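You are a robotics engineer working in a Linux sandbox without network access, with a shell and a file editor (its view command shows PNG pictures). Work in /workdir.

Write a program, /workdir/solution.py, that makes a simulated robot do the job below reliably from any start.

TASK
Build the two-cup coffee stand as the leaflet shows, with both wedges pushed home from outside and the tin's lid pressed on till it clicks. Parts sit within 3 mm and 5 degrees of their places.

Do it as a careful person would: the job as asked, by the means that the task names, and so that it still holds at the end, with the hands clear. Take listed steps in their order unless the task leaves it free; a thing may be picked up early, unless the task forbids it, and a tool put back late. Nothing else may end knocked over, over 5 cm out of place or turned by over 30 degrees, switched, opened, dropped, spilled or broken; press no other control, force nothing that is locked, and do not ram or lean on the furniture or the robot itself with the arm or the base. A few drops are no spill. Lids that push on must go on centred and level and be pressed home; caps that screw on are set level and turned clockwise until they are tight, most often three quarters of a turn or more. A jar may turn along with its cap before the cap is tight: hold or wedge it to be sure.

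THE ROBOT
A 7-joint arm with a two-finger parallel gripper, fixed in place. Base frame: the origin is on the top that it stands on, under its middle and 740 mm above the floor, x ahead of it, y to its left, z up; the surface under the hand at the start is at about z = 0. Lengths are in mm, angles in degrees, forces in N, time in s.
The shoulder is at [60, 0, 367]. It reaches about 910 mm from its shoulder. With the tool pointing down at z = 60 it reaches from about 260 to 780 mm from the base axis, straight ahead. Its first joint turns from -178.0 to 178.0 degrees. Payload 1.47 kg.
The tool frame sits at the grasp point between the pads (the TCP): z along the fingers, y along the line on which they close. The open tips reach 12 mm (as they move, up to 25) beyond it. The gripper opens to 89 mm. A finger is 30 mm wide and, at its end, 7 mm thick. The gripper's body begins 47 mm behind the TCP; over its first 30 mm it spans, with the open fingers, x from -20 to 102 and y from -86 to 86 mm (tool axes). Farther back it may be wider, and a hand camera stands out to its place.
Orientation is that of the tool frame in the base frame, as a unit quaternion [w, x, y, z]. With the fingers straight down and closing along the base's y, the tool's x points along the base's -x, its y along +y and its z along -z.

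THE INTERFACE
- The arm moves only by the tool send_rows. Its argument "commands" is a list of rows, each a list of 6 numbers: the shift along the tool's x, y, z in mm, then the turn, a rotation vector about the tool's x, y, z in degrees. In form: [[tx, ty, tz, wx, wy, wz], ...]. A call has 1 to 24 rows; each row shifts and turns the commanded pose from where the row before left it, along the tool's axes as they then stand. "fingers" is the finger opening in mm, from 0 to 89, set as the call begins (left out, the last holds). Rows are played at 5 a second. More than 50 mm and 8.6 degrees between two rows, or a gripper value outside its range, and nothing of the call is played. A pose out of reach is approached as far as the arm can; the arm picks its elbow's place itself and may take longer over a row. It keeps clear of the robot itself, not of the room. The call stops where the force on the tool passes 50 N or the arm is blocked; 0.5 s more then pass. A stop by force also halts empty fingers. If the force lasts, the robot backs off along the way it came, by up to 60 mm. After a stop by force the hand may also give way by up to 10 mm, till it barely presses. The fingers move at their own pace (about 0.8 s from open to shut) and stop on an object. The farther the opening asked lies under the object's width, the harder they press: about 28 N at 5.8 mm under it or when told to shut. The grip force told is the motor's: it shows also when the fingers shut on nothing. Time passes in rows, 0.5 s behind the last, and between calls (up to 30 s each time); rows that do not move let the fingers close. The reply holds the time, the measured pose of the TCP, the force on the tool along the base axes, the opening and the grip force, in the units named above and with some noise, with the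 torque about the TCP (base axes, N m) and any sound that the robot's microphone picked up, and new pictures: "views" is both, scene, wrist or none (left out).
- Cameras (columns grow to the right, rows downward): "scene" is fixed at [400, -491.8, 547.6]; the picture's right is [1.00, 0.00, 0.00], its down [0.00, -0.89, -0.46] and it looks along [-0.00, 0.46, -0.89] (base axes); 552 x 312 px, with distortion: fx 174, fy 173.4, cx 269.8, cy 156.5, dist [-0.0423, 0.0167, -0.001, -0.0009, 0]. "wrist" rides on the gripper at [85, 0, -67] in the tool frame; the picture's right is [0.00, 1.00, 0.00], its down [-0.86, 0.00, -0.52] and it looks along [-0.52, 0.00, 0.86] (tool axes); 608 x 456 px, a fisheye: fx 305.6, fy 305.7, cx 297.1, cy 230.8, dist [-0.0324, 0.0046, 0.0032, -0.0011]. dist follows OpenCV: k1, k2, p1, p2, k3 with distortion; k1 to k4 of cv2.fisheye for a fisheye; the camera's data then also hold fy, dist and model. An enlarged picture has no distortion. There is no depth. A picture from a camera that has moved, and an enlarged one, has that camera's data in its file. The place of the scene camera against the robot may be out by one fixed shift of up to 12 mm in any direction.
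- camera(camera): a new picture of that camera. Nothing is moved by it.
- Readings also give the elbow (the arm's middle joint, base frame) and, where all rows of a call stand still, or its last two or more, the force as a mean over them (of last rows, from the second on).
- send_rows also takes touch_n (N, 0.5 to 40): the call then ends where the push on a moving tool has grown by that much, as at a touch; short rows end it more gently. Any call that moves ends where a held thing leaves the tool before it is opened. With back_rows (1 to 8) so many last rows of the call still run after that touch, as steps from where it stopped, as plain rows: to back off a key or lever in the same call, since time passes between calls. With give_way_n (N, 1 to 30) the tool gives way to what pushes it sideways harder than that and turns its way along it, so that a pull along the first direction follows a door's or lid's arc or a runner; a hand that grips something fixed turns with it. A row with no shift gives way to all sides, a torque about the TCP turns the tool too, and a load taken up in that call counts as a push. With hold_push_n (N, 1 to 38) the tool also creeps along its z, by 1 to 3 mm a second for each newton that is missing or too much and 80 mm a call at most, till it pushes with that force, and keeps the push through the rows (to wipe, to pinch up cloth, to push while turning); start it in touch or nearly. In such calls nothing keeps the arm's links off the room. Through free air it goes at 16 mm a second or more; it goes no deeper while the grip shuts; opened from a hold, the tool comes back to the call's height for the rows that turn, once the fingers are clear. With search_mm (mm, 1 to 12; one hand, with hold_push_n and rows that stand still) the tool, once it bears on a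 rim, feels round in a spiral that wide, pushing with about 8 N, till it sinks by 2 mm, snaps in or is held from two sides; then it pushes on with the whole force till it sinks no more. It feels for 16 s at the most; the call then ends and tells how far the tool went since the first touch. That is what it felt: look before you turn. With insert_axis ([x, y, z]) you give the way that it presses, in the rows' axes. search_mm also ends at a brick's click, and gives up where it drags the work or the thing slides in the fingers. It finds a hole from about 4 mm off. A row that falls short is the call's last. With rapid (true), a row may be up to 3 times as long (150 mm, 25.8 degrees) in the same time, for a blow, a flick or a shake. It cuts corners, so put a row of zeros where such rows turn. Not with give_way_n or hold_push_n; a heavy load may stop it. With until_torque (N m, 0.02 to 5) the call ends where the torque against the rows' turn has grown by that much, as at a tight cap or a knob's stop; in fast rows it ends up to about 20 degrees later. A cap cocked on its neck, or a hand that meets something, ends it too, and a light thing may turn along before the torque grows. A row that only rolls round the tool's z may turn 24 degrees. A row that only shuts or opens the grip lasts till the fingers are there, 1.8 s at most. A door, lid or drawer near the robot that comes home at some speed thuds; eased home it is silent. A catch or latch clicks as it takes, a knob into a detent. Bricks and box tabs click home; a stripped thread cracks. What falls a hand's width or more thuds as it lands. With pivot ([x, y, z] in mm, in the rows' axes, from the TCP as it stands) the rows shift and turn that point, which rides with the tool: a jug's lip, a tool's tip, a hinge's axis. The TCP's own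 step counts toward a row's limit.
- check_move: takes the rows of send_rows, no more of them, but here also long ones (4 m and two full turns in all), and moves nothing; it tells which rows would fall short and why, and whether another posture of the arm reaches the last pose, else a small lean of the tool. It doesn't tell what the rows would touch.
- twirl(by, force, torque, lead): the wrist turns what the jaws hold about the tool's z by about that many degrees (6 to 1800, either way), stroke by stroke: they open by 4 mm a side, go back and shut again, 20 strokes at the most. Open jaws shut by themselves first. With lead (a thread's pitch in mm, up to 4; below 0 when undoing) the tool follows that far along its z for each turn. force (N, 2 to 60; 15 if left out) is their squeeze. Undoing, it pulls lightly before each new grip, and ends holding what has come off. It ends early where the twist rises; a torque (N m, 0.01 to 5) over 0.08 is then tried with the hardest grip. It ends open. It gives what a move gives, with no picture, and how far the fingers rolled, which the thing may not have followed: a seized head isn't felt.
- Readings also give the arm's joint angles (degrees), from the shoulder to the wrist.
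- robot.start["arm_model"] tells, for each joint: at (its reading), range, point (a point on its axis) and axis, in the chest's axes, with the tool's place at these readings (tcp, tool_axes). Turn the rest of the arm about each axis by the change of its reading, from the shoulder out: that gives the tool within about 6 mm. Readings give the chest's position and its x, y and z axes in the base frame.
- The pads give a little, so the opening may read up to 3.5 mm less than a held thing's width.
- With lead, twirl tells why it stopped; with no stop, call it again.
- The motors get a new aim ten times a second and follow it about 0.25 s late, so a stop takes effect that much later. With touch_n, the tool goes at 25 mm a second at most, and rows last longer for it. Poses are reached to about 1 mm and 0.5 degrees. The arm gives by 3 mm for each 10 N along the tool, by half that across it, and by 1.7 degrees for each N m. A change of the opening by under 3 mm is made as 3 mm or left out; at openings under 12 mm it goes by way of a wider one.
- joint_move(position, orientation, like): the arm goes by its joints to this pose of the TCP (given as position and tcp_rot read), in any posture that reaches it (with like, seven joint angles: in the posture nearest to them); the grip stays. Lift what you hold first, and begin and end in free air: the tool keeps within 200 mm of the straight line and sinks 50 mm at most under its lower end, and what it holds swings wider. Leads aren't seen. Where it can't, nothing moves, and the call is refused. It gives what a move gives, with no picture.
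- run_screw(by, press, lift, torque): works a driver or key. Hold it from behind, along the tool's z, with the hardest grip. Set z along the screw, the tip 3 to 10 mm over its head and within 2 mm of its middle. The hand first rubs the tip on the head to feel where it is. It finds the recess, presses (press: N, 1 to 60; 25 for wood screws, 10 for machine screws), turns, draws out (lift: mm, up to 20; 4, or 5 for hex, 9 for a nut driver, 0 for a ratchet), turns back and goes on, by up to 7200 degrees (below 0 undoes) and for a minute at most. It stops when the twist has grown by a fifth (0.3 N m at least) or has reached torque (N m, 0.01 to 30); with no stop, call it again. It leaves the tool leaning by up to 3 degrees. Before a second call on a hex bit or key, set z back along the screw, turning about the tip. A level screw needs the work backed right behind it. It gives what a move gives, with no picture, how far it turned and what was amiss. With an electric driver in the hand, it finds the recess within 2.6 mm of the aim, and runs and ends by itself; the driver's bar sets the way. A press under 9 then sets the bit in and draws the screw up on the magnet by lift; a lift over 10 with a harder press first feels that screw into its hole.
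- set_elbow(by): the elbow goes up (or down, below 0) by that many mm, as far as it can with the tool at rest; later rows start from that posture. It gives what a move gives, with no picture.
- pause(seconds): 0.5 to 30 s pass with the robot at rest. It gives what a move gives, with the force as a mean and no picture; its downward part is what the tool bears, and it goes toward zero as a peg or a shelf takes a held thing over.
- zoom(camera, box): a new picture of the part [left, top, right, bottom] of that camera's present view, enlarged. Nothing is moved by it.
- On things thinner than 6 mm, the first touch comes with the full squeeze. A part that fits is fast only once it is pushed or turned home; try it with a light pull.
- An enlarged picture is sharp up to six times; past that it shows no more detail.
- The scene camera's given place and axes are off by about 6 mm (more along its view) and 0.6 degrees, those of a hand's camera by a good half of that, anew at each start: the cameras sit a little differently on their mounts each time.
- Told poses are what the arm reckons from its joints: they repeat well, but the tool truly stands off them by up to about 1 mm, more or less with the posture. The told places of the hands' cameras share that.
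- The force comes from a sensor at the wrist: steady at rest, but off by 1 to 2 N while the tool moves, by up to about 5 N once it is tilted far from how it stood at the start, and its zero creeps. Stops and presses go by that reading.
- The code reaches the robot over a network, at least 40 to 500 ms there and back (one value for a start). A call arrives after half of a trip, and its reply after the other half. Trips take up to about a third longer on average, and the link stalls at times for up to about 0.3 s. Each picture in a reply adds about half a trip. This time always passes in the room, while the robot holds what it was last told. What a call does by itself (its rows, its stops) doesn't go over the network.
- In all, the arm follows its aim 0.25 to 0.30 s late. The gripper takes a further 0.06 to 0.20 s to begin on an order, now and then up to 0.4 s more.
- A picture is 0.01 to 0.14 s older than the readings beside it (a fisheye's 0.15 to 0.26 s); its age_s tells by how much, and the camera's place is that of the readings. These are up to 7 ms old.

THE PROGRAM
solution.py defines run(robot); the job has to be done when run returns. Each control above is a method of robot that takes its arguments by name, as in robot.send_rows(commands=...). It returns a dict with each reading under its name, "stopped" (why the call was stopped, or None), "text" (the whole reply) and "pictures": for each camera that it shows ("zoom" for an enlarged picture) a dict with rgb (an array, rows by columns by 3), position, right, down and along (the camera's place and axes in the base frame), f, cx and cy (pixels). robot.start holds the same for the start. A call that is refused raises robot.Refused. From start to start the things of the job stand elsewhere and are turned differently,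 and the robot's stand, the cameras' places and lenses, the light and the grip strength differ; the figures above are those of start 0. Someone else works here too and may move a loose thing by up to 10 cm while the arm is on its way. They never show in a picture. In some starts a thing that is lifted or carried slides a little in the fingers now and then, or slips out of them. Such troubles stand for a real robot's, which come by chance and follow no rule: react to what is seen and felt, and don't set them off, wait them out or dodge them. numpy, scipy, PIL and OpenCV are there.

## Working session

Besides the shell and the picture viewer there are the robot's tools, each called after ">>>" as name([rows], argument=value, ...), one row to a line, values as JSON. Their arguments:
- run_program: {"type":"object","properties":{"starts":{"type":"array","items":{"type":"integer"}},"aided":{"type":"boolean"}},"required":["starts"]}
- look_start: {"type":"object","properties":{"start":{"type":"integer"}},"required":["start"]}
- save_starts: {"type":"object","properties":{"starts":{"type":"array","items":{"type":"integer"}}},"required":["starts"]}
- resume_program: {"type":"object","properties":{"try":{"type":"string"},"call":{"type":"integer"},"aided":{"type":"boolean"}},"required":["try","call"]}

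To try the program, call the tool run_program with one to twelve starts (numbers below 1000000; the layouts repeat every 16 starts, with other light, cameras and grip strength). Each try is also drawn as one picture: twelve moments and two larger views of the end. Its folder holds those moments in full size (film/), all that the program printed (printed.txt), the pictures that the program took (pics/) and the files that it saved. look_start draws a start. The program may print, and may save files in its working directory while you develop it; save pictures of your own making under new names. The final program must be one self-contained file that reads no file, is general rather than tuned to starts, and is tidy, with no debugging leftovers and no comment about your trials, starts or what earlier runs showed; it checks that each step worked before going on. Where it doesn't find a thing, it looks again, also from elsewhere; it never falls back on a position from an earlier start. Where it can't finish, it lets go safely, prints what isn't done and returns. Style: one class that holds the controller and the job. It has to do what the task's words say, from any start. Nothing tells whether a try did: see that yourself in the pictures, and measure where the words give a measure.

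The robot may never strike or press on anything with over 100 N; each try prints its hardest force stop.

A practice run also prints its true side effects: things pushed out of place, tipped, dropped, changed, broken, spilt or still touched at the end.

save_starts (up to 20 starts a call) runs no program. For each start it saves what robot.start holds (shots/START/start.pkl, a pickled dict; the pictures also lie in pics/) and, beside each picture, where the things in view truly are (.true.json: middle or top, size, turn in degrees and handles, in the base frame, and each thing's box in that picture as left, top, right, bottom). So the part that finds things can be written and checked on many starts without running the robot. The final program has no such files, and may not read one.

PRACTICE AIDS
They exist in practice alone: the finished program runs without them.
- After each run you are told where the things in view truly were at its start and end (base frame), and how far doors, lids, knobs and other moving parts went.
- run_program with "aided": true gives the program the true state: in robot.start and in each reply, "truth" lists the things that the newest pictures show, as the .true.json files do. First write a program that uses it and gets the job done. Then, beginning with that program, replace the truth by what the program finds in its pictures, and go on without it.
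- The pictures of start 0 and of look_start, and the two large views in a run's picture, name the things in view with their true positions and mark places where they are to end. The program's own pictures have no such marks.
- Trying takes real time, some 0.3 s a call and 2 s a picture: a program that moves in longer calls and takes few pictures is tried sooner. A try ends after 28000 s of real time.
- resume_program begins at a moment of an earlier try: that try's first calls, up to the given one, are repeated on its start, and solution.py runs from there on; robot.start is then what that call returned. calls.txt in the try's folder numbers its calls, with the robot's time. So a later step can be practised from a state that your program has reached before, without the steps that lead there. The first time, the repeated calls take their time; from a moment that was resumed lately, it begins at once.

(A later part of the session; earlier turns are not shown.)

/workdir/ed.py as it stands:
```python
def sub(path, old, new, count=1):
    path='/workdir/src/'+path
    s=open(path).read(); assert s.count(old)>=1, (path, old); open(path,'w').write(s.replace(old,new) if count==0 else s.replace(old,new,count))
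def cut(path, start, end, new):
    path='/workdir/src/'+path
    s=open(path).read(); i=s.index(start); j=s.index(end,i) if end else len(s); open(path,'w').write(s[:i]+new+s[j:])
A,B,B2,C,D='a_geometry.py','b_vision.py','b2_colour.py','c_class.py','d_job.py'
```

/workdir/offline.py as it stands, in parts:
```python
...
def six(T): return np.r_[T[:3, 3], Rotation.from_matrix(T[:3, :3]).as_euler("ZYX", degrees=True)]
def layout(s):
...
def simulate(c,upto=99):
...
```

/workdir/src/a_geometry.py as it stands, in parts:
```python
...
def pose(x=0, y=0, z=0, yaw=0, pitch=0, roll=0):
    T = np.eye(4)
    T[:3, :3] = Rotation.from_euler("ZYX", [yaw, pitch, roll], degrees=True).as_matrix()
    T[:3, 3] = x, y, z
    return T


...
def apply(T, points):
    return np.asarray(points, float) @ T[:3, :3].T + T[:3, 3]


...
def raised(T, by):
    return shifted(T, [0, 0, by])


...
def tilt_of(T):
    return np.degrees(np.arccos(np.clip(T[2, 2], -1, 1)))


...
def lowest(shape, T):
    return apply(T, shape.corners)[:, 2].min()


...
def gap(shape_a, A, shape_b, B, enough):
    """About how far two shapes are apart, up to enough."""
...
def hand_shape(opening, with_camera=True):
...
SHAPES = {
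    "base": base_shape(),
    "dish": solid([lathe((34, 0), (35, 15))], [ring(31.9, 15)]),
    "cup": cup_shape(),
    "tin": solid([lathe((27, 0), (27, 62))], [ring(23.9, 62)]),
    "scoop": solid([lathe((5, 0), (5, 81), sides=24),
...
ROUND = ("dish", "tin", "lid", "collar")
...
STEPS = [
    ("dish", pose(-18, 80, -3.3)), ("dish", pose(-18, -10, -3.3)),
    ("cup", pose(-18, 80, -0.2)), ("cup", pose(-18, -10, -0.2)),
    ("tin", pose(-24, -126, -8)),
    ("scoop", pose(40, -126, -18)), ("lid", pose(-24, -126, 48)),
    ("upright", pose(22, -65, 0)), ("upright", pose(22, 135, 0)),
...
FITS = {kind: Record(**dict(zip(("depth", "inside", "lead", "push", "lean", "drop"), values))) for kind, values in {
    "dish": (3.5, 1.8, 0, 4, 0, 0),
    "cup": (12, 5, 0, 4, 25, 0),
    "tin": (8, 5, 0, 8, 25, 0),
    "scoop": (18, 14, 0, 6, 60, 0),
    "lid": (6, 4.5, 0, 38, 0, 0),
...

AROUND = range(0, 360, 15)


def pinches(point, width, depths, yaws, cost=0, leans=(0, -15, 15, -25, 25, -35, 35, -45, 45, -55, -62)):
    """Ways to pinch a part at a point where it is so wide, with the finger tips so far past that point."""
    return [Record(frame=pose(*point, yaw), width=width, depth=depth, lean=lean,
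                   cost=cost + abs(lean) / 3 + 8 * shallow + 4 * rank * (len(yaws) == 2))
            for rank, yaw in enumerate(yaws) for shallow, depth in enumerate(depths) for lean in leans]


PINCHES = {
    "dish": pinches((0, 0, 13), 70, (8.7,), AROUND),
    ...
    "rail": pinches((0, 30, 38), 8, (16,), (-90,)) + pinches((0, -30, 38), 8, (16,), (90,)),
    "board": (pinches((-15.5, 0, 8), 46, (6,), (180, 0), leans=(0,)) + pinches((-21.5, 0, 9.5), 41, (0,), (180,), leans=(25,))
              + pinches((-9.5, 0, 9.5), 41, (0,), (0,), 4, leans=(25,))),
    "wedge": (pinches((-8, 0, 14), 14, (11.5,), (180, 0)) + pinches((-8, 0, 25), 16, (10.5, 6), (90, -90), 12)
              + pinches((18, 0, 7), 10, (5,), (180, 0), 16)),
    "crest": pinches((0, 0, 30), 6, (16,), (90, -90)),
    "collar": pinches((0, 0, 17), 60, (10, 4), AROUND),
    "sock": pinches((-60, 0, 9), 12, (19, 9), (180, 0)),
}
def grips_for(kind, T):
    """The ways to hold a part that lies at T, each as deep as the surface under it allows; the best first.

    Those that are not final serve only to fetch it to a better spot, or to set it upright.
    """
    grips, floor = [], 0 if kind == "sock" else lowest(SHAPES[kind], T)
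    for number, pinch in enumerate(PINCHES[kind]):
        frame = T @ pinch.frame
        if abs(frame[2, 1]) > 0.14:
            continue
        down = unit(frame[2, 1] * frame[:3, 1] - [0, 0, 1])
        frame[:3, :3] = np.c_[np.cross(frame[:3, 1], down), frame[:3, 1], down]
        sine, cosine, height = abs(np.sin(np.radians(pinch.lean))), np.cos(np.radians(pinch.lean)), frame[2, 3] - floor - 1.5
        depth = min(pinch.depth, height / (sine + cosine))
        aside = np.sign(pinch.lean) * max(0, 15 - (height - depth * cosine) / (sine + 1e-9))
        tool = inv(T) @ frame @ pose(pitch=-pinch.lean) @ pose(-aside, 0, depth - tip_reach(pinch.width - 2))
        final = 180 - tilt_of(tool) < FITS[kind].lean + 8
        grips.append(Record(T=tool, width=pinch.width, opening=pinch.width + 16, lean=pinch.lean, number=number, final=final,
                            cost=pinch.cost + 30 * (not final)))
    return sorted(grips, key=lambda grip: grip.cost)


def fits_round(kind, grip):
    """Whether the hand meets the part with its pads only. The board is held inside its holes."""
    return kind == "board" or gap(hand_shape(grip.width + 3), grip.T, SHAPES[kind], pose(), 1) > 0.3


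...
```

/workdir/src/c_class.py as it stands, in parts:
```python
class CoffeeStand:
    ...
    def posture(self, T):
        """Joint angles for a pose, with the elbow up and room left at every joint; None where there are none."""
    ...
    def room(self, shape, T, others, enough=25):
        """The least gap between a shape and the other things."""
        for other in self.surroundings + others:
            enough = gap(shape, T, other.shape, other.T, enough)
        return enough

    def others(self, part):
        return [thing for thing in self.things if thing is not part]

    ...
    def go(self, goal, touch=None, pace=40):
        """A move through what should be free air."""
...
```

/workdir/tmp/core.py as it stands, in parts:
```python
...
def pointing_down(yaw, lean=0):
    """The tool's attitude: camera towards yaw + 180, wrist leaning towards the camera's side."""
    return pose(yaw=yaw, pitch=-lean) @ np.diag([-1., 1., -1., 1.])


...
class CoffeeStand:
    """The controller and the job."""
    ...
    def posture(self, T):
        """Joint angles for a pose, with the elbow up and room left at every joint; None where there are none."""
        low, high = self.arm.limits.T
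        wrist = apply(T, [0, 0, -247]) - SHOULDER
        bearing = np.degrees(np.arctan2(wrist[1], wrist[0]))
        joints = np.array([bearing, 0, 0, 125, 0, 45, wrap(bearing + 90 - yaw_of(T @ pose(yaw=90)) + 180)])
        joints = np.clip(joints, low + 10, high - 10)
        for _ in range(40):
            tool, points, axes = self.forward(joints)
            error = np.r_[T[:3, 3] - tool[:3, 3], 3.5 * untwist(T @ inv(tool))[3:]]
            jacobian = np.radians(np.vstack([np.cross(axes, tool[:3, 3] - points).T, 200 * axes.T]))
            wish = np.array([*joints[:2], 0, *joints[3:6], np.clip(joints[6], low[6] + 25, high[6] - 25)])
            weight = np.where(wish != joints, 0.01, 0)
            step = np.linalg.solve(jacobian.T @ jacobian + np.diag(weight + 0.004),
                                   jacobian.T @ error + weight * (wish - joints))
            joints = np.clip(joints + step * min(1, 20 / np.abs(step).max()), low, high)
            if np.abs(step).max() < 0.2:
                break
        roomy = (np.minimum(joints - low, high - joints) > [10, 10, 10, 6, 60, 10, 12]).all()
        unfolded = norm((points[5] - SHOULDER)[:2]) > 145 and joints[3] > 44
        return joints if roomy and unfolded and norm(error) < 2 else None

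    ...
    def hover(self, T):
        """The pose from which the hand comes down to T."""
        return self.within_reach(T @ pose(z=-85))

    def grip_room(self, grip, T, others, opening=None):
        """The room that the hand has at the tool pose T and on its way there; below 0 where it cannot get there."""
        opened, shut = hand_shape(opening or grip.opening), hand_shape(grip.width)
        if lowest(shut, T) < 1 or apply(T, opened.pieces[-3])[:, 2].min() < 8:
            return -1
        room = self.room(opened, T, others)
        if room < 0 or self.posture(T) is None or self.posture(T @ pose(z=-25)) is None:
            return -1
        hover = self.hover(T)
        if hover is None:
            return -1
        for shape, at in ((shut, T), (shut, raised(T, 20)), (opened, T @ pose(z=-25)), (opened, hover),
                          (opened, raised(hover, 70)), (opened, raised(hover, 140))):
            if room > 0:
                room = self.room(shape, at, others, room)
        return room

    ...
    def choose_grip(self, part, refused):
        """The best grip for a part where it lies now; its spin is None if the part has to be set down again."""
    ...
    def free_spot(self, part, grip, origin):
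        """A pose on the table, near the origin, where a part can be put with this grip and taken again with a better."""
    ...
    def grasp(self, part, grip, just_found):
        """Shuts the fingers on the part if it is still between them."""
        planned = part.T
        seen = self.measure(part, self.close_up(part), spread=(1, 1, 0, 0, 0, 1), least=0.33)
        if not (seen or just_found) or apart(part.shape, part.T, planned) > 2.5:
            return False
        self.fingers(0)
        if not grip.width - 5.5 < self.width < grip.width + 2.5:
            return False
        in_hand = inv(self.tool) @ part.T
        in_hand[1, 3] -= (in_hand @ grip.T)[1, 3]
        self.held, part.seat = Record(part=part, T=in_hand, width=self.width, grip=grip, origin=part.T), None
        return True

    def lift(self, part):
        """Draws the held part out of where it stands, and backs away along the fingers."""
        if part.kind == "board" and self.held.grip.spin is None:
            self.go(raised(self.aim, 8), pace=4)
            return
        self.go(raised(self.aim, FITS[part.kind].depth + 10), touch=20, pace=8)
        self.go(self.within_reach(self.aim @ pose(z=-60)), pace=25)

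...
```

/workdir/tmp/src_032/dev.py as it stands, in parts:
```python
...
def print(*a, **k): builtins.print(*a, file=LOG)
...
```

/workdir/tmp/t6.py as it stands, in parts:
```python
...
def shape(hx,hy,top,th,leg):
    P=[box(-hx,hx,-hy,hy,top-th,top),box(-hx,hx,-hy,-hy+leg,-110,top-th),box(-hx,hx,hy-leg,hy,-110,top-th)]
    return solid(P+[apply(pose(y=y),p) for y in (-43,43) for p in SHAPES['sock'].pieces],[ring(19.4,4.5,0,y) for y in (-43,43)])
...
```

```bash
# How a kind goes in:''','''WITH_PLAY = ("cup", "sock")

# How a kind goes in:''')
E
cat > offline.py <<'E'
import sys,time,glob,json,pickle,os
src=''.join(open(f'/workdir/src/{f}').read() for f in ('a_geometry.py','b_vision.py','b2_colour.py','c_class.py','d_job.py'))
open('/workdir/tmp/core.py','w').write(src); sys.path.insert(0,'/workdir/tmp')
from core import *
import tools
np.set_printoptions(precision=2,suppress=True,linewidth=200)
def six(T): return np.r_[T[:3, 3], Rotation.from_matrix(T[:3, :3]).as_euler("ZYX", degrees=True)]
def layout(s):
    c=CoffeeStand(Record(start=tools.load(s))); L=100*(s==5); F={}
    for f in glob.glob(f'/workdir/shots/{s}/pics/*.true.json'):
        for t in json.load(open(f))['things']: F[(t['name'],tuple(t['centre']))]=t
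    c.base=c.thing('base',pose(315,-250+L,BASE_TOP)); c.things.append(c.base)
    c.things+=[c.thing("parts rack",pose(375,95+L,12)),c.thing("sock rack",pose(460,-585+L,110))]
    c.surroundings.append(c.thing("leaflet and wall",c.things[1].T)); c.clutter=120; c.calibrated=True
    for t in F.values():
        kind=[k for k in SHAPES if t["name"].split()[-1]==k]
        if not kind or kind[0]=='base': continue
        kind=kind[0]; T=pose(*t["centre"][:2],0,t["yaw"]+(0 if kind=="wedge" else 90))@pose(*(-SHAPES[kind].middle*[1,1,0]))
        T[2,3]={"scoop":5,"upright":22.5,"rail":12,"crest":24.5,"sock":110}.get(kind,0)
        c.things.append(c.thing(kind,T))
    c.map_table(); return c
def take(c,part,out,once=False):
    for _ in range(5):
        try:
            t=time.time(); g=c.choose_grip(part,set()); room=c.grip_room(g,part.T@g.T,c.others(part))
            if g.spin is None:
                T=c.free_spot(part,g,part.T); z=lowest(part.shape,T)
                if tilt_of(part.T)>10:
                    rest=max(rests(part.kind),key=lambda R:R[2,:3]@T[2,:3] if part.kind not in ROUND else -abs(tilt_of(R)-tilt_of(T)))
                    if tilt_of(rest)<5: rest=grounded(part.shape,pose(yaw=yaw_of(T))); t0=tilt_of(T); T=shifted(rest,np.r_[T[:2,3],0])
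                    else: t0=tilt_of(T); T=shifted(grounded(part.shape,T),np.r_[T[:2,3],0])
                    out.append(f'<tilt {t0:.0f} drop {z:.0f}>')
                part.T=T; out.append(f'{part.kind}[#{g.number} l{g.lean} r{room:.0f}->{part.T[0,3]:.0f},{part.T[1,3]:.0f} {time.time()-t:.0f}s]')
                if once: return True
            else:
                if g.lean or room<8 or (g.number and part.kind not in ROUND): out.append(f'{part.kind}(#{g.number} l{g.lean} r{room:.0f})')
                part.T=c.base.T@part.place; return True
        except RuntimeError as e:
            out.append(f'!!{e} {part.T[:2,3].round()}'); break
    else: out.append('!!loop')
    if not once: part.T=c.base.T@part.place
def simulate(c,upto=99):
    out=[]
    for n,(kind,place) in enumerate(STEPS[:upto]):
        if n==2:
            for w in [t for t in c.things if t.kind=='wedge']:
                if not any(c.grip_room(g,w.T@g.T,c.with_stand(w))>8 for g in c.final_grips(w,w.T)): take(c,w,out,True)
        parts=[t for t in c.things if t.kind==kind and t.place is None]
        if not parts: c.things.append(c.thing(kind,c.base.T@place)); c.things[-1].place=place; continue
        part=min(parts,key=lambda t:norm((t.T-c.base.T@place)[:2,3])); part.place=place; take(c,part,out)
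    return ' '.join(out)
if __name__=='__main__':
    for s in range(16):
        t=time.time(); print(s,simulate(layout(s)),f'{time.time()-t:.0f}s',flush=True)
E
python offline.py
```

```text
0 !!the hand has no room to take the wedge [ 163. -107.] wedge[#0 l0 r12->116,-569 0s] board[#2 l25 r25->280,100 0s] !!the hand has no room to take the wedge [ 163. -107.] collar[#181 l-35 r11->300,-560 4s] sock(#1 l-15 r7) 8s
1 !!the hand has no room to take the wedge [ 149. -144.] wedge[#0 l0 r23->97,-570 0s] board[#2 l25 r17->280,100 0s] !!the hand has no room to take the wedge [ 149. -144.] sock(#1 l-15 r7) 3s
2 wedge[#6 l35 r8->174,-411 0s] wedge[#0 l0 r17->239,-510 0s] board[#2 l25 r22->280,100 0s] collar[#111 l-15 r25->200,-600 1s] collar[#67 l-15 r25->160,-600 1s] sock(#1 l-15 r7) 5s
3 wedge[#6 l35 r4->176,-391 0s] wedge[#0 l0 r18->215,-509 0s] board[#2 l25 r25->260,140 0s] collar[#89 l-15 r25->200,-600 0s] collar[#247 l-35 r8->300,-560 4s] sock(#1 l-15 r7) 9s
4 wedge[#6 l35 r4->277,-490 0s] wedge[#11 l0 r4->163,-410 1s] board[#2 l25 r25->280,100 0s] wedge(#11 l0 r25) collar[#155 l-15 r18->260,-580 1s] collar[#133 l-15 r25->200,-600 1s] sock(#1 l-15 r7) 7s
5 wedge[#59 l25 r14->294,-392 0s] wedge[#22 l0 r13->220,-490 0s] board[#2 l25 r24->240,200 0s] board(#0 l0 r7) sock(#2 l15 r11) 5s
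6 wedge[#2 l15 r2->280,-490 0s] board[#2 l25 r25->280,100 0s] wedge(#11 l0 r25) collar[#177 l-15 r11->260,-580 1s] collar[#133 l-15 r25->200,-600 1s] sock(#1 l-15 r7) 6s
7 wedge[#66 l0 r7->280,-490 0s] wedge[#0 l0 r18->115,-409 1s] board[#2 l25 r25->280,100 0s] collar[#91 l-25 r21->260,-580 1s] sock(#1 l-15 r7) 5s
8 wedge[#59 l25 r12->176,-391 0s] wedge[#0 l0 r15->238,-510 0s] collar[#243 l-15 r16->260,-580 1s] collar[#133 l-15 r25->200,-600 1s] sock(#1 l-15 r7) 6s
9 wedge[#15 l25 r9->265,-491 0s] wedge[#0 l0 r24->315,-549 0s] board[#2 l25 r25->260,140 0s] collar[#155 l-15 r18->260,-580 1s] collar[#67 l-15 r25->200,-600 1s] sock(#1 l-15 r7) 5s
10 !!the hand has no room to take the wedge [ 128. -145.] wedge[#0 l0 r17->117,-410 0s] board[#2 l25 r25->280,100 0s] !!the hand has no room to take the wedge [ 128. -145.] collar[#247 l-35 r18->260,-580 4s] collar[#67 l-15 r25->180,-600 1s] sock(#1 l-15 r7) 9s
11 wedge[#2 l15 r8->141,-390 0s] wedge[#0 l0 r15->260,-510 0s] board[#2 l25 r25->280,100 0s] collar[#111 l-15 r10->260,-580 1s] sock(#1 l-15 r7) 5s
12 !!the hand has no room to take the wedge [ 121. -139.] wedge[#11 l0 r18->183,-410 0s] board[#2 l25 r25->240,160 0s] board(#0 l0 r7) !!the hand has no room to take the wedge [ 121. -139.] wedge(#11 l0 r25) collar[#133 l-15 r25->200,-600 1s] sock(#1 l-15 r6) 5s
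13 wedge[#59 l25 r10->99,-390 0s] board[#2 l25 r25->260,140 0s] wedge(#11 l0 r25) collar[#67 l-15 r25->200,-600 1s] sock(#1 l-15 r7) 4s
14 !!the hand has no room to take the wedge [ 157. -149.] wedge[#13 l15 r2->211,-505 0s] board[#2 l25 r25->260,140 0s] !!the hand has no room to take the wedge [ 157. -149.] collar[#89 l-15 r25->180,-600 1s] collar[#157 l-25 r13->260,-580 1s] sock(#1 l-15 r7) 6s
15 wedge[#61 l35 r9->179,-390 0s] wedge[#0 l0 r13->199,-510 0s] board[#2 l25 r22->240,160 0s] collar[#133 l-15 r25->180,-600 1s] sock(#1 l-15 r7) 4s
```

```bash
cd /workdir && cat > tmp/why.py <<'E'
import sys; sys.path.insert(0,'/workdir')
from offline import *
def why(c,part,g):
    T=part.T@g.T; others=c.others(part); opened, shut = hand_shape(g.opening), hand_shape(g.width)
    if not fits_round(part.kind,g): return 'self'
    if lowest(shut, T) < 1: return 'low'
    if apply(T, opened.pieces[-3])[:, 2].min() < 8: return 'cam'
    r=c.room(opened,T,others)
    if r<0: return f'room{r:.0f}'+min(c.surroundings+others,key=lambda o:gap(opened,T,o.shape,o.T,25)).kind[:5]
    if c.posture(T) is None: return 'ik'
    if c.posture(T@pose(z=-25)) is None: return 'ik25'
    h=c.hover(T)
    if h is None: return 'hover'
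    return 'R'+'/'.join(f'{c.room(s,at,others):.0f}' for s,at in ((opened,T),(shut, T), (shut, raised(T, 20)), (opened, T @ pose(z=-25)), (opened, h),(opened, raised(h, 70)), (opened, raised(h, 140))))
if __name__=='__main__':
  for s in (0,1,10,12,14):
    c=layout(s); w=max([t for t in c.things if t.kind=='wedge'],key=lambda t:t.T[1,3]); print(s,six(w.T))
    print('  ',[(g.number,g.lean,y) for g in grips_for('wedge',w.T) for y in [why(c,w,g)] if not y.startswith('room') and y not in('cam',)])
E
python tmp/why.py
```

```text
0 [ 162.68 -107.36    0.    -71.      0.      0.  ]
   [(23, -15, 'self'), (24, 15, 'self'), (25, -25, 'self'), (26, 25, 'self'), (45, -15, 'self'), (46, 15, 'self'), (68, 15, 'self'), (27, -35, 'self'), (28, 35, 'self'), (47, -25, 'self'), (48, 25, 'self'), (70, 25, 'self'), (21, -62, 'ik'), (78, -15, 'self'), (29, -45, 'self'), (30, 45, 'self'), (49, -35, 'self'), (50, 35, 'self'), (72, 35, 'self'), (36, -25, 'ik'), (80, -25, 'self'), (31, -55, 'self'), (51, -45, 'self'), (52, 45, 'self'), (73, -45, 'self'), (74, 45, 'self'), (38, -35, 'ik'), (82, -35, 'self'), (59, 25, 'R1/1/-3/3/19/25/25'), (32, -62, 'self'), (53, -55, 'self'), (75, -55, 'self'), (40, -45, 'self'), (41, 45, 'self'), (84, -45, 'self'), (85, 45, 'self'), (61, 35, 'R6/7/-2/6/25/25/25'), (54, -62, 'self'), (76, -62, 'self'), (42, -55, 'self'), (86, -55, 'ik'), (62, -45, 'self'), (63, 45, 'self'), (43, -62, 'self'), (87, -62, 'ik'), (64, -55, 'self'), (65, -62, 'self')]
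1 [ 148.58 -143.9     0.    -82.      0.      0.  ]
   [(6, 35, 'R5/5/-5/3/18/25/25'), (16, -35, 'ik'), (23, -15, 'self'), (24, 15, 'self'), (18, -45, 'ik'), (25, -25, 'self'), (26, 25, 'self'), (45, -15, 'self'), (46, 15, 'self'), (68, 15, 'self'), (20, -55, 'ik'), (27, -35, 'self'), (28, 35, 'self'), (47, -25, 'self'), (48, 25, 'self'), (70, 25, 'self'), (21, -62, 'ik'), (78, -15, 'self'), (29, -45, 'self'), (30, 45, 'self'), (49, -35, 'self'), (50, 35, 'self'), (72, 35, 'self'), (80, -25, 'self'), (31, -55, 'self'), (51, -45, 'self'), (52, 45, 'self'), (73, -45, 'self'), (74, 45, 'self'), (38, -35, 'ik'), (82, -35, 'self'), (32, -62, 'self'), (53, -55, 'self'), (75, -55, 'self'), (40, -45, 'self'), (41, 45, 'self'), (84, -45, 'self'), (85, 45, 'self'), (61, 35, 'R1/1/-6/2/23/25/25'), (54, -62, 'self'), (76, -62, 'self'), (42, -55, 'self'), (86, -55, 'ik'), (62, -45, 'self'), (63, 45, 'self'), (43, -62, 'self'), (87, -62, 'ik'), (64, -55, 'self'), (65, -62, 'self')]
10 [ 128.18 -144.54    0.    -68.      0.      0.  ]
   [(23, -15, 'self'), (24, 15, 'self'), (18, -45, 'ik'), (25, -25, 'self'), (26, 25, 'self'), (45, -15, 'self'), (46, 15, 'self'), (68, 15, 'self'), (20, -55, 'ik'), (27, -35, 'self'), (28, 35, 'self'), (47, -25, 'self'), (48, 25, 'self'), (70, 25, 'self'), (21, -62, 'ik'), (78, -15, 'self'), (29, -45, 'self'), (30, 45, 'self'), (49, -35, 'self'), (50, 35, 'self'), (72, 35, 'self'), (80, -25, 'self'), (31, -55, 'self'), (51, -45, 'self'), (52, 45, 'self'), (73, -45, 'self'), (74, 45, 'self'), (82, -35, 'self'), (32, -62, 'self'), (53, -55, 'self'), (75, -55, 'self'), (40, -45, 'self'), (41, 45, 'self'), (84, -45, 'self'), (85, 45, 'self'), (54, -62, 'self'), (76, -62, 'self'), (42, -55, 'self'), (86, -55, 'ik'), (62, -45, 'self'), (63, 45, 'self'), (43,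 -62, 'self'), (87, -62, 'ik'), (64, -55, 'self'), (65, -62, 'self')]
12 [ 120.82 -138.54    0.   -112.      0.      0.  ]
   [(23, -15, 'self'), (24, 15, 'self'), (25, -25, 'self'), (26, 25, 'self'), (45, -15, 'self'), (46, 15, 'self'), (68, 15, 'self'), (20, -55, 'ik'), (27, -35, 'self'), (28, 35, 'self'), (47, -25, 'self'), (48, 25, 'self'), (70, 25, 'self'), (21, -62, 'ik'), (78, -15, 'self'), (29, -45, 'self'), (30, 45, 'self'), (49, -35, 'self'), (50, 35, 'self'), (72, 35, 'self'), (80, -25, 'self'), (31, -55, 'self'), (51, -45, 'self'), (52, 45, 'self'), (73, -45, 'self'), (74, 45, 'self'), (82, -35, 'self'), (32, -62, 'self'), (53, -55, 'self'), (75, -55, 'self'), (40, -45, 'self'), (41, 45, 'self'), (84, -45, 'self'), (85, 45, 'self'), (54, -62, 'self'), (76, -62, 'self'), (42, -55, 'self'), (86, -55, 'ik'), (62, -45, 'self'), (63, 45, 'self'), (43, -62, 'self'), (87, -62, 'ik'), (64, -55, 'self'), (65, -62, 'self')]
14 [ 157.18 -148.8     0.    -91.      0.      0.  ]
   [(6, 35, 'R5/7/-4/4/22/25/25'), (16, -35, 'ik'), (23, -15, 'self'), (24, 15, 'self'), (18, -45, 'ik'), (25, -25, 'self'), (26, 25, 'self'), (45, -15, 'self'), (46, 15, 'self'), (68, 15, 'self'), (20, -55, 'ik'), (27, -35, 'self'), (28, 35, 'self'), (47, -25, 'self'), (48, 25, 'self'), (70, 25, 'self'), (34, -15, 'ik'), (78, -15, 'self'), (29, -45, 'self'), (30, 45, 'self'), (49, -35, 'self'), (50, 35, 'self'), (72, 35, 'self'), (36, -25, 'ik'), (80, -25, 'self'), (57, 15, 'R0/0/-4/0/19/25/25'), (31, -55, 'self'), (51, -45, 'self'), (52, 45, 'self'), (73, -45, 'self'), (74, 45, 'self'), (38, -35, 'ik'), (82, -35, 'self'), (59, 25, 'R6/5/-1/6/22/25/25'), (32, -62, 'self'), (53, -55, 'self'), (75, -55, 'self'), (40, -45, 'self'), (41, 45, 'self'), (84, -45, 'self'), (85, 45, 'self'), (61, 35, 'R9/9/3/9/25/25/25'),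 (54, -62, 'self'), (76, -62, 'self'), (42, -55, 'self'), (62, -45, 'self'), (63, 45, 'self'), (43, -62, 'self'), (64, -55, 'self'), (65, -62, 'self')]
```

```bash
cd /workdir && cat > tmp/ik.py <<'E'
import sys; sys.path.insert(0,'/workdir')
from offline import *
c=layout(0); print(c.arm.limits.T)
import core,inspect
src=inspect.getsource(CoffeeStand.posture).replace("return joints if roomy and unfolded and norm(error) < 2 else None","return joints.round(),roomy,unfolded,round(norm(error))")
import textwrap; exec(textwrap.dedent(src),vars(core))
for pt in ((140,-100),(140,-145),(300,-550)):
  for az in (0,-45,-90):
    for lean in (35,45,-35,-45,-55,-62):
        # wrist leans towards azimuth az
        yaw=az+180 if lean>0 else az
        T=pose(*pt,10)@pointing_down(yaw,lean)@pose(z=-25)
        print(pt,az,lean,*core.posture(c,T))
E
python tmp/ik.py
```

```text
[[-175. -116. -175.   -3. -175.  -95. -175.]
 [ 175.  118.  175.  181.  175.  178.  175.]]
(140, -100) 0 35 [-31.  20.  -0. 164. -35.  31.   4.] True True 0
(140, -100) 0 45 [-25.  28.  -0. 155. -26.  42.   2.] True True 0
(140, -100) 0 -35 [ -6.  21. -19. 165. -17.  28. 171.] False True 0
(140, -100) 0 -45 [ -3.  29. -17. 156. -10.  39. 170.] False True 0
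(140, -100) 0 -55 [ -0.  38. -16. 147.  -6.  50. 169.] False True 0
(140, -100) 0 -62 [  1.  44. -16. 140.  -4.  57. 168.] False True 0
(140, -100) -45 35 [-49.  21.  -0. 161.  -4.  33.   0.] True True 1
(140, -100) -45 45 [-48.  29.  -0. 151.  -3.  45.  -0.] True True 0
(140, -100) -45 -35 [-30.  22. -14. 160.  10.  34. 170.] False True 0
(140, -100) -45 -45 [-30.  30. -14. 151.  10.  46. 170.] False True 0
(140, -100) -45 -55 [-30.  39. -14. 141.  10.  57. 169.] False True 0
(140, -100) -45 -62 [-29.  45. -15. 134.  10.  65. 169.] False True 0
(140, -100) -90 35 [-67.  21.   0. 163.  25.  32.  -2.] True True 0
(140, -100) -90 45 [-71.  28.   0. 154.  19.  43.  -1.] True True 0
(140, -100) -90 -35 [ -90.   22.   17.  163.    8.   30. -170.] False True 0
(140, -100) -90 -45 [ -92.   29.   16.  154.    5.   41. -170.] False True 0
(140, -100) -90 -55 [ -94.   38.   15.  145.    2.   53. -169.] False True 0
(140, -100) -90 -62 [ -95.   44.   15.  138.    1.   60. -168.] False True 0
(140, -145) 0 35 [-40.  22.  -0. 160. -41.  34.   1.] True True 0
(140, -145) 0 45 [-33.  29.  -0. 152. -34.  45.   0.] True True 0
(140, -145) 0 -35 [-22.  22. -15. 161. -30.  30. 174.] False True 0
(140, -145) 0 -45 [-15.  30. -15. 153. -22.  41. 171.] False True 0
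(140, -145) 0 -55 [-10.  38. -15. 144. -16.  51. 169.] False True 0
(140, -145) 0 -62 [ -8.  44. -15. 137. -13.  58. 169.] False True 0
(140, -145) -45 35 [-55.  23.  -0. 154.  -9.  37.  -1.] True True 0
(140, -145) -45 45 [-53.  31.  -0. 144.  -8.  50.  -1.] True True 0
(140, -145) -45 -35 [-38.  24. -14. 154.   2.  37. 170.] False True 0
(140, -145) -45 -45 [-37.  32. -14. 144.   3.  49. 170.] False True 0
(140, -145) -45 -55 [-36.  41. -14. 134.   4.  61. 170.] False True 0
(140, -145) -45 -62 [-36.  47. -14. 127.   5.  69. 169.] False True 0
(140, -145) -90 35 [-72.  23.   0. 155.  17.  37.   1.] True True 0
(140, -145) -90 45 [-75.  31.   0. 146.  14.  49.   1.] True True 0
(140, -145) -90 -35 [ -89.   24.   14.  156.    5.   35. -170.] False True 0
(140, -145) -90 -45 [ -91.   32.   14.  146.    3.   47. -170.] False True 0
(140, -145) -90 -55 [ -93.   40.   14.  136.    1.   59. -169.] False True 0
(140, -145) -90 -62 [ -94.   46.   14.  129.    0.   67. -169.] False True 0
(300, -550) 0 35 [-55.  70.  -0.  58. -29.  75. -42.] True True 0
(300, -550) 0 45 [-52.  86.  -0.  33. -34.  93. -44.] True False 0
(300, -550) 0 -35 [-55.  70.  -0.  59. -29.  75. 138.] True True 0
(300, -550) 0 -45 [-52.  86.  -0.  33. -34.  93. 136.] True False 0
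(300, -550) 0 -55 [-48.  98.  -2.  14. -37. 106. 133.] True False 31
(300, -550) 0 -62 [-47. 100.  -4.  13. -38. 111. 134.] True False 52
(300, -550) -45 35 [-62.  93.  -1.  12.  -9. 108. -17.] True False 42
(300, -550) -45 45 [-60.  96.  -2.  10.  -9. 117. -17.] True False 84
(300, -550) -45 -35 [-61.  93.  -3.  12.  -7. 108. 163.] True False 42
(300, -550) -45 -45 [-60.  96.  -4.  10.  -8. 117. 163.] True False 84
(300, -550) -45 -55 [-59.  98.  -4.   8.  -8. 125. 163.] True False 123
(300, -550) -45 -62 [-58.  99.  -5.   7.  -9. 130. 162.] True False 146
(300, -550) -90 35 [-72.  93.   1.  12.   9. 107.  19.] True False 40
(300, -550) -90 45 [-73.  96.   3.  10.  10. 117.  19.] True False 82
(300, -550) -90 -35 [ -72.   93.    3.   12.    8.  107. -161.] True False 40
(300, -550) -90 -45 [ -73.   96.    3.   10.    9.  117. -161.] True False 82
(300, -550) -90 -55 [ -74.   98.    4.    8.   10.  124. -161.] True False 121
(300, -550) -90 -62 [ -75.   99.    5.    7.   10.  129. -161.] True False 144
```

```bash
cd /workdir && python - <<'E'
from ed import *
sub(D,'''        for shape, at in ((shut, T), (shut, raised(T, 20)), (opened, T @ pose(z=-25)), (opened, hover),
                          (opened, raised(hover, 70)), (opened, raised(hover, 140))):''','''        for shape, at in [(shut, T), (opened, T @ pose(z=-25))] + [(opened, raised(hover, by)) for by in (0, 70, 140)]:''')
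sub(D,'''        self.go(raised(self.aim, FITS[part.kind].depth + 10), touch=20, pace=8)
''','''        in_slot = lowest(part.shape, part.T) > 2
        self.go(raised(self.aim, FITS[part.kind].depth + 10) if in_slot else self.aim @ pose(z=-25), touch=20, pace=8)
''')
sub(A,'''    "wedge": (pinches((-8, 0, 14), 14, (11.5,), (180, 0)) + pinches((-8, 0, 25), 16, (10.5, 6), (90, -90), 12)
              + pinches((18, 0, 7), 10, (5,), (180, 0), 16)),''','''    "wedge": (pinches((-8, 0, 14), 14, (11.5,), (180, 0)) + pinches((-8, 0, 25), 16, (10.5, 6), (90, -90), 12)
              + [pinch for x in (-17, 1) for pinch in pinches((x, 0, 18), 14, (8,), (180, 0), 14)]
              + [pinch for x in (19, 28) for pinch in pinches((x, 0, 7), 10, (5,), (180, 0), 16)]),''')
sub(A,'leans=(0, -15, 15, -25, 25, -35, 35, -45, 45, -55, -62)','leans=(0, -12, 12, -22, 22, -30, 30, -38, 38, -46, 46, -54, -62)')
E
cat > tmp/cover.py <<'E'
import sys; sys.path.insert(0,'/workdir')
from offline import *
c=layout(0); ws=[t for t in c.things if t.kind=='wedge']; c.things=[t for t in c.things if t is not ws[1] and t.kind not in('board','lid','tin')]
kind=sys.argv[1]; w=ws[0]; w.kind=kind; w.shape=SHAPES[kind]
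for y in (-60,-110,-130,-150,-170):
    row=[]
    for x in (70,100,120,135,150,165,180):
        n=0
        yaws=range(0,360,45) if kind not in ROUND else (0,)
        for yaw in yaws:
            w.T=pose(x,y,0,yaw+10)@pose(*(-w.shape.middle*[1,1,0]))
            try: c.choose_grip(w,set()); n+=1
            except RuntimeError: pass
        row.append(n)
    print(y,row,flush=True)
E
python tmp/cover.py wedge; python offline.py | grep '!!'; grep -n "wedge" runs/032_start21/log.txt | head -20 | cut -c1-200
```

```text
-60 [0, 0, 1, 2, 5, 7, 8]
-110 [1, 1, 1, 3, 6, 8, 8]
-130 [3, 3, 4, 6, 8, 8, 8]
-150 [7, 7, 8, 8, 8, 8, 8]
-170 [8, 8, 8, 8, 8, 8, 8]
13: v28 wedge ok 0.92 at [ 218.3 -183.5   -0.    88.6   -0.     0. ] d [ 0.1  0.8 -0.   0.  -0.  -0.4] TRUE[ 0.4 -0.7  0.1] y0 t0/0
14: v29 wedge ok 0.95 at [180.4 -20.8  -0.  -86.1   0.   -0. ] d [ 2.3 -0.5 -0.  -0.   0.  -4. ] TRUE[-0.1 -0.   0.1] y0 t0/0
34:  thing wedge [ 218.6 -173.3   11.9   88.6]
35:  thing wedge [181.1 -31.   11.9 -86.1]
61: grip wedge #0 lean 0 yaw 179 spin None room 13.8
62: v40 wedge ok 0.99 at [ 219.  -184.3   -0.    88.6   -0.     0. ] d [-0.8 -0.7  0.   0.  -0.  -0. ] TRUE[-0.2  0.1  0.1] y0 t0/0
63: v41 wedge ok 1.00 at [ 218.7 -183.9    0.    88.7   -0.     0. ] d [ 0.4  0.2  0.   0.  -0.   0.1] TRUE[ 0.  -0.3  0.1] y0 t0/0
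65: v42 held wedge 0.94 0.94 at [ 279.7 -400.1   84.5   88.7    0.    -0.1] d [ 0.2  0.1  0.1  0.   0.1 -0. ] TRUE[-0.9 -0.1 -0.4] y0 t0/0
67: grip wedge #24 lean 30 yaw -176 spin None room 14.8
68: v43 wedge ok 0.99 at [181.4 -20.8   0.  -86.4  -0.   -0. ] d [ 0.1  1.   0.  -0.  -0.  -0.3] TRUE[-1.   0.   0.1] y0 t0/0
69: v44 wedge MISS 0.01 at [181.5 -20.8  -0.  -86.5  -0.   -0. ] d [-0.1  0.1 -0.  -0.  -0.  -0.1] TRUE[-49.1 -30.1   0.1] y9 t0/0
70: grip wedge #24 lean 30 yaw -176 spin None room 14.6
71: v45 wedge MISS 0.04 at [176.1 -28.9   0.  -78.6  -0.   -0. ] d [ 7.7 -5.8 -0.   0.  -0.   7.8] TRUE[-45.1 -22.1   0.1] y2 t0/0
72:FIND AGAIN wedge [181.37 -20.82   0.   -86.41  -0.    -0.  ]
74: v47 wedge ok 0.81 at [130.  -52.4  -0.  -77.3  -0.   -0. ] d [ 0.1 -2.6 -0.  -0.  -0.  -6.9] TRUE[0.8 1.4 0.1] y0 t0/0
76:TROUBLE 183 285.3 the hand has no room to take the wedge | t: 285.3 position: [203.5, -116.9, 287.5] tcp_rot: [-0.031, 0.939, -0.332, -0.081] force: [0.4, -0.2, 0.1] moment: [0.0, 0.04, 0.02] gripp
77:Trying again, since the hand has no room to take the wedge.
78:FIND AGAIN wedge [129.98 -52.43  -0.   -77.31  -0.    -0.  ]
81: v49 wedge ok 0.78 at [130.3 -51.7  -0.  -77.3  -0.   -0. ] d [ 17.4   2.2  -0.    0.   -0.  171. ] TRUE[0.5 0.7 0.1] y0 t0/0
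83:TROUBLE 193 295.4 the hand has no room to take the wedge | t: 295.4 position: [204.2, -112.0, 287.4] tcp_rot: [-0.024, 0.943, -0.321, -0.083] force: [0.0, -0.4, -0.2] moment: [0.04, -0.02, 0.01] gr
```

```bash
cd /workdir && python - <<'E'
from ed import *
cut(A,'def pinches(','PINCHES = {','''def pinches(point, width, depths, yaws, cost=0, leans=(0, -12, 12, -22, 22, -30, 30, -38, 38, -46, 46, -54, -62), skews=(0,)):
    """Ways to pinch a part at a point where it is so wide, with the finger tips so far past that point.

    A skew pinch closes aslant, and turns the part by so much.
    """
    return [Record(frame=pose(*point, yaw + skew), width=width, depth=depth, lean=lean,
                   aligned=pose(*point, skew) @ inv(pose(*point)),
                   cost=cost + abs(lean) / 3 + 8 * shallow + 4 * rank * (len(yaws) == 2) + 2 * abs(skew))
            for rank, yaw in enumerate(yaws) for shallow, depth in enumerate(depths) for lean in leans for skew in skews]


''')
sub(A,'''AROUND = range(0, 360, 15)
''','''AROUND = range(0, 360, 15)
SKEWS = (0, 20, -20)
''')
cut(A,'    "board": (pinches(','    "crest": pinches(','''    "board": (pinches((-15.5, 0, 8), 46, (6,), (180, 0), leans=(0,))
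              + [pinch for x, z, lean in ((6, 9.5, 25), (9, 11, 35), (10.5, 12.5, 45)) for side in (-1, 1)
                 for pinch in pinches((-15.5 + side * x, 0, z), 41, (0,), (90 - 90 * side,), 2 * side + 2, (lean,))]),
    "wedge": (pinches((-8, 0, 14), 14, (11.5,), (180, 0), skews=SKEWS) + pinches((-8, 0, 25), 16, (10.5, 6), (90, -90), 12, skews=SKEWS)
              + [pinch for x in (-17, 1) for pinch in pinches((x, 0, 18), 14, (8,), (180, 0), 14, skews=SKEWS)]
              + [pinch for x in (19, 28) for pinch in pinches((x, 0, 7), 10, (5,), (180, 0), 16, skews=SKEWS)]),
''')
sub(A,'''        final = 180 - tilt_of(tool) < FITS[kind].lean + 8
        grips.append(Record(T=tool, width=pinch.width, opening=pinch.width + 16, lean=pinch.lean, number=number, final=final,
                            cost=pinch.cost + 30 * (not final)))''','''        final = 180 - tilt_of(tool) < FITS[kind].lean + 8 and np.allclose(pinch.aligned, pose())
        grips.append(Record(T=tool, aligned=pinch.aligned, width=pinch.width, opening=pinch.width + 16, lean=pinch.lean,
                            number=number, final=final, cost=pinch.cost + 30 * (not final)))''')
sub(A,'''grip.T, SHAPES[kind], pose(), 1) > 0.3''','''grip.T, SHAPES[kind], grip.aligned, 1) > 0.3''')
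sub(D,'''        in_hand = inv(self.tool) @ part.T
        in_hand[1, 3] -= (in_hand @ grip.T)[1, 3]
''','''        in_hand = inv(self.tool) @ part.T
        in_hand[1, 3] -= (in_hand @ grip.T)[1, 3]
        in_hand = in_hand @ grip.aligned
''')
E
cat > tmp/cover2.py <<'E'
import sys; sys.path.insert(0,'/workdir')
from offline import *
c=layout(0); simulate(c,10); w=[t for t in c.things if t.kind=='board'][0]; w.place=STEPS[10][1]
for y in (20,75,130,170):
    row=[]
    for x in (150,170,190,210,240,280):
        r=''
        for yaw in (-25,-10,0,15):
            w.T=pose(x,y,0,yaw)
            try:
                g=c.choose_grip(w,set())
                if g.spin is None: c.free_spot(w,g,w.T)
                r+=str(g.lean//10)
            except RuntimeError as e: r+='-' if 'room' in str(e) else 's'
        row.append(r)
    print(y,row,flush=True)
E
python tmp/cover.py wedge & python tmp/cover2.py > tmp/c2.txt; wait; cat tmp/c2.txt
```

```text
-60 [0, 0, 1, 3, 7, 8, 8]
-110 [1, 1, 2, 3, 7, 8, 8]
-130 [5, 5, 6, 8, 8, 8, 8]
-150 [8, 8, 8, 8, 8, 8, 8]
-170 [8, 8, 8, 8, 8, 8, 8]
20 ['----', '-33-', '3222', '2222', 's222', 's22s']
75 ['----', '-333', '3222', '2222', '2222', 's22s']
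130 ['----', '-33-', '3222', '2222', '2222', '0000']
170 ['----', '-333', '3222', '2222', '0000', '0000']
```

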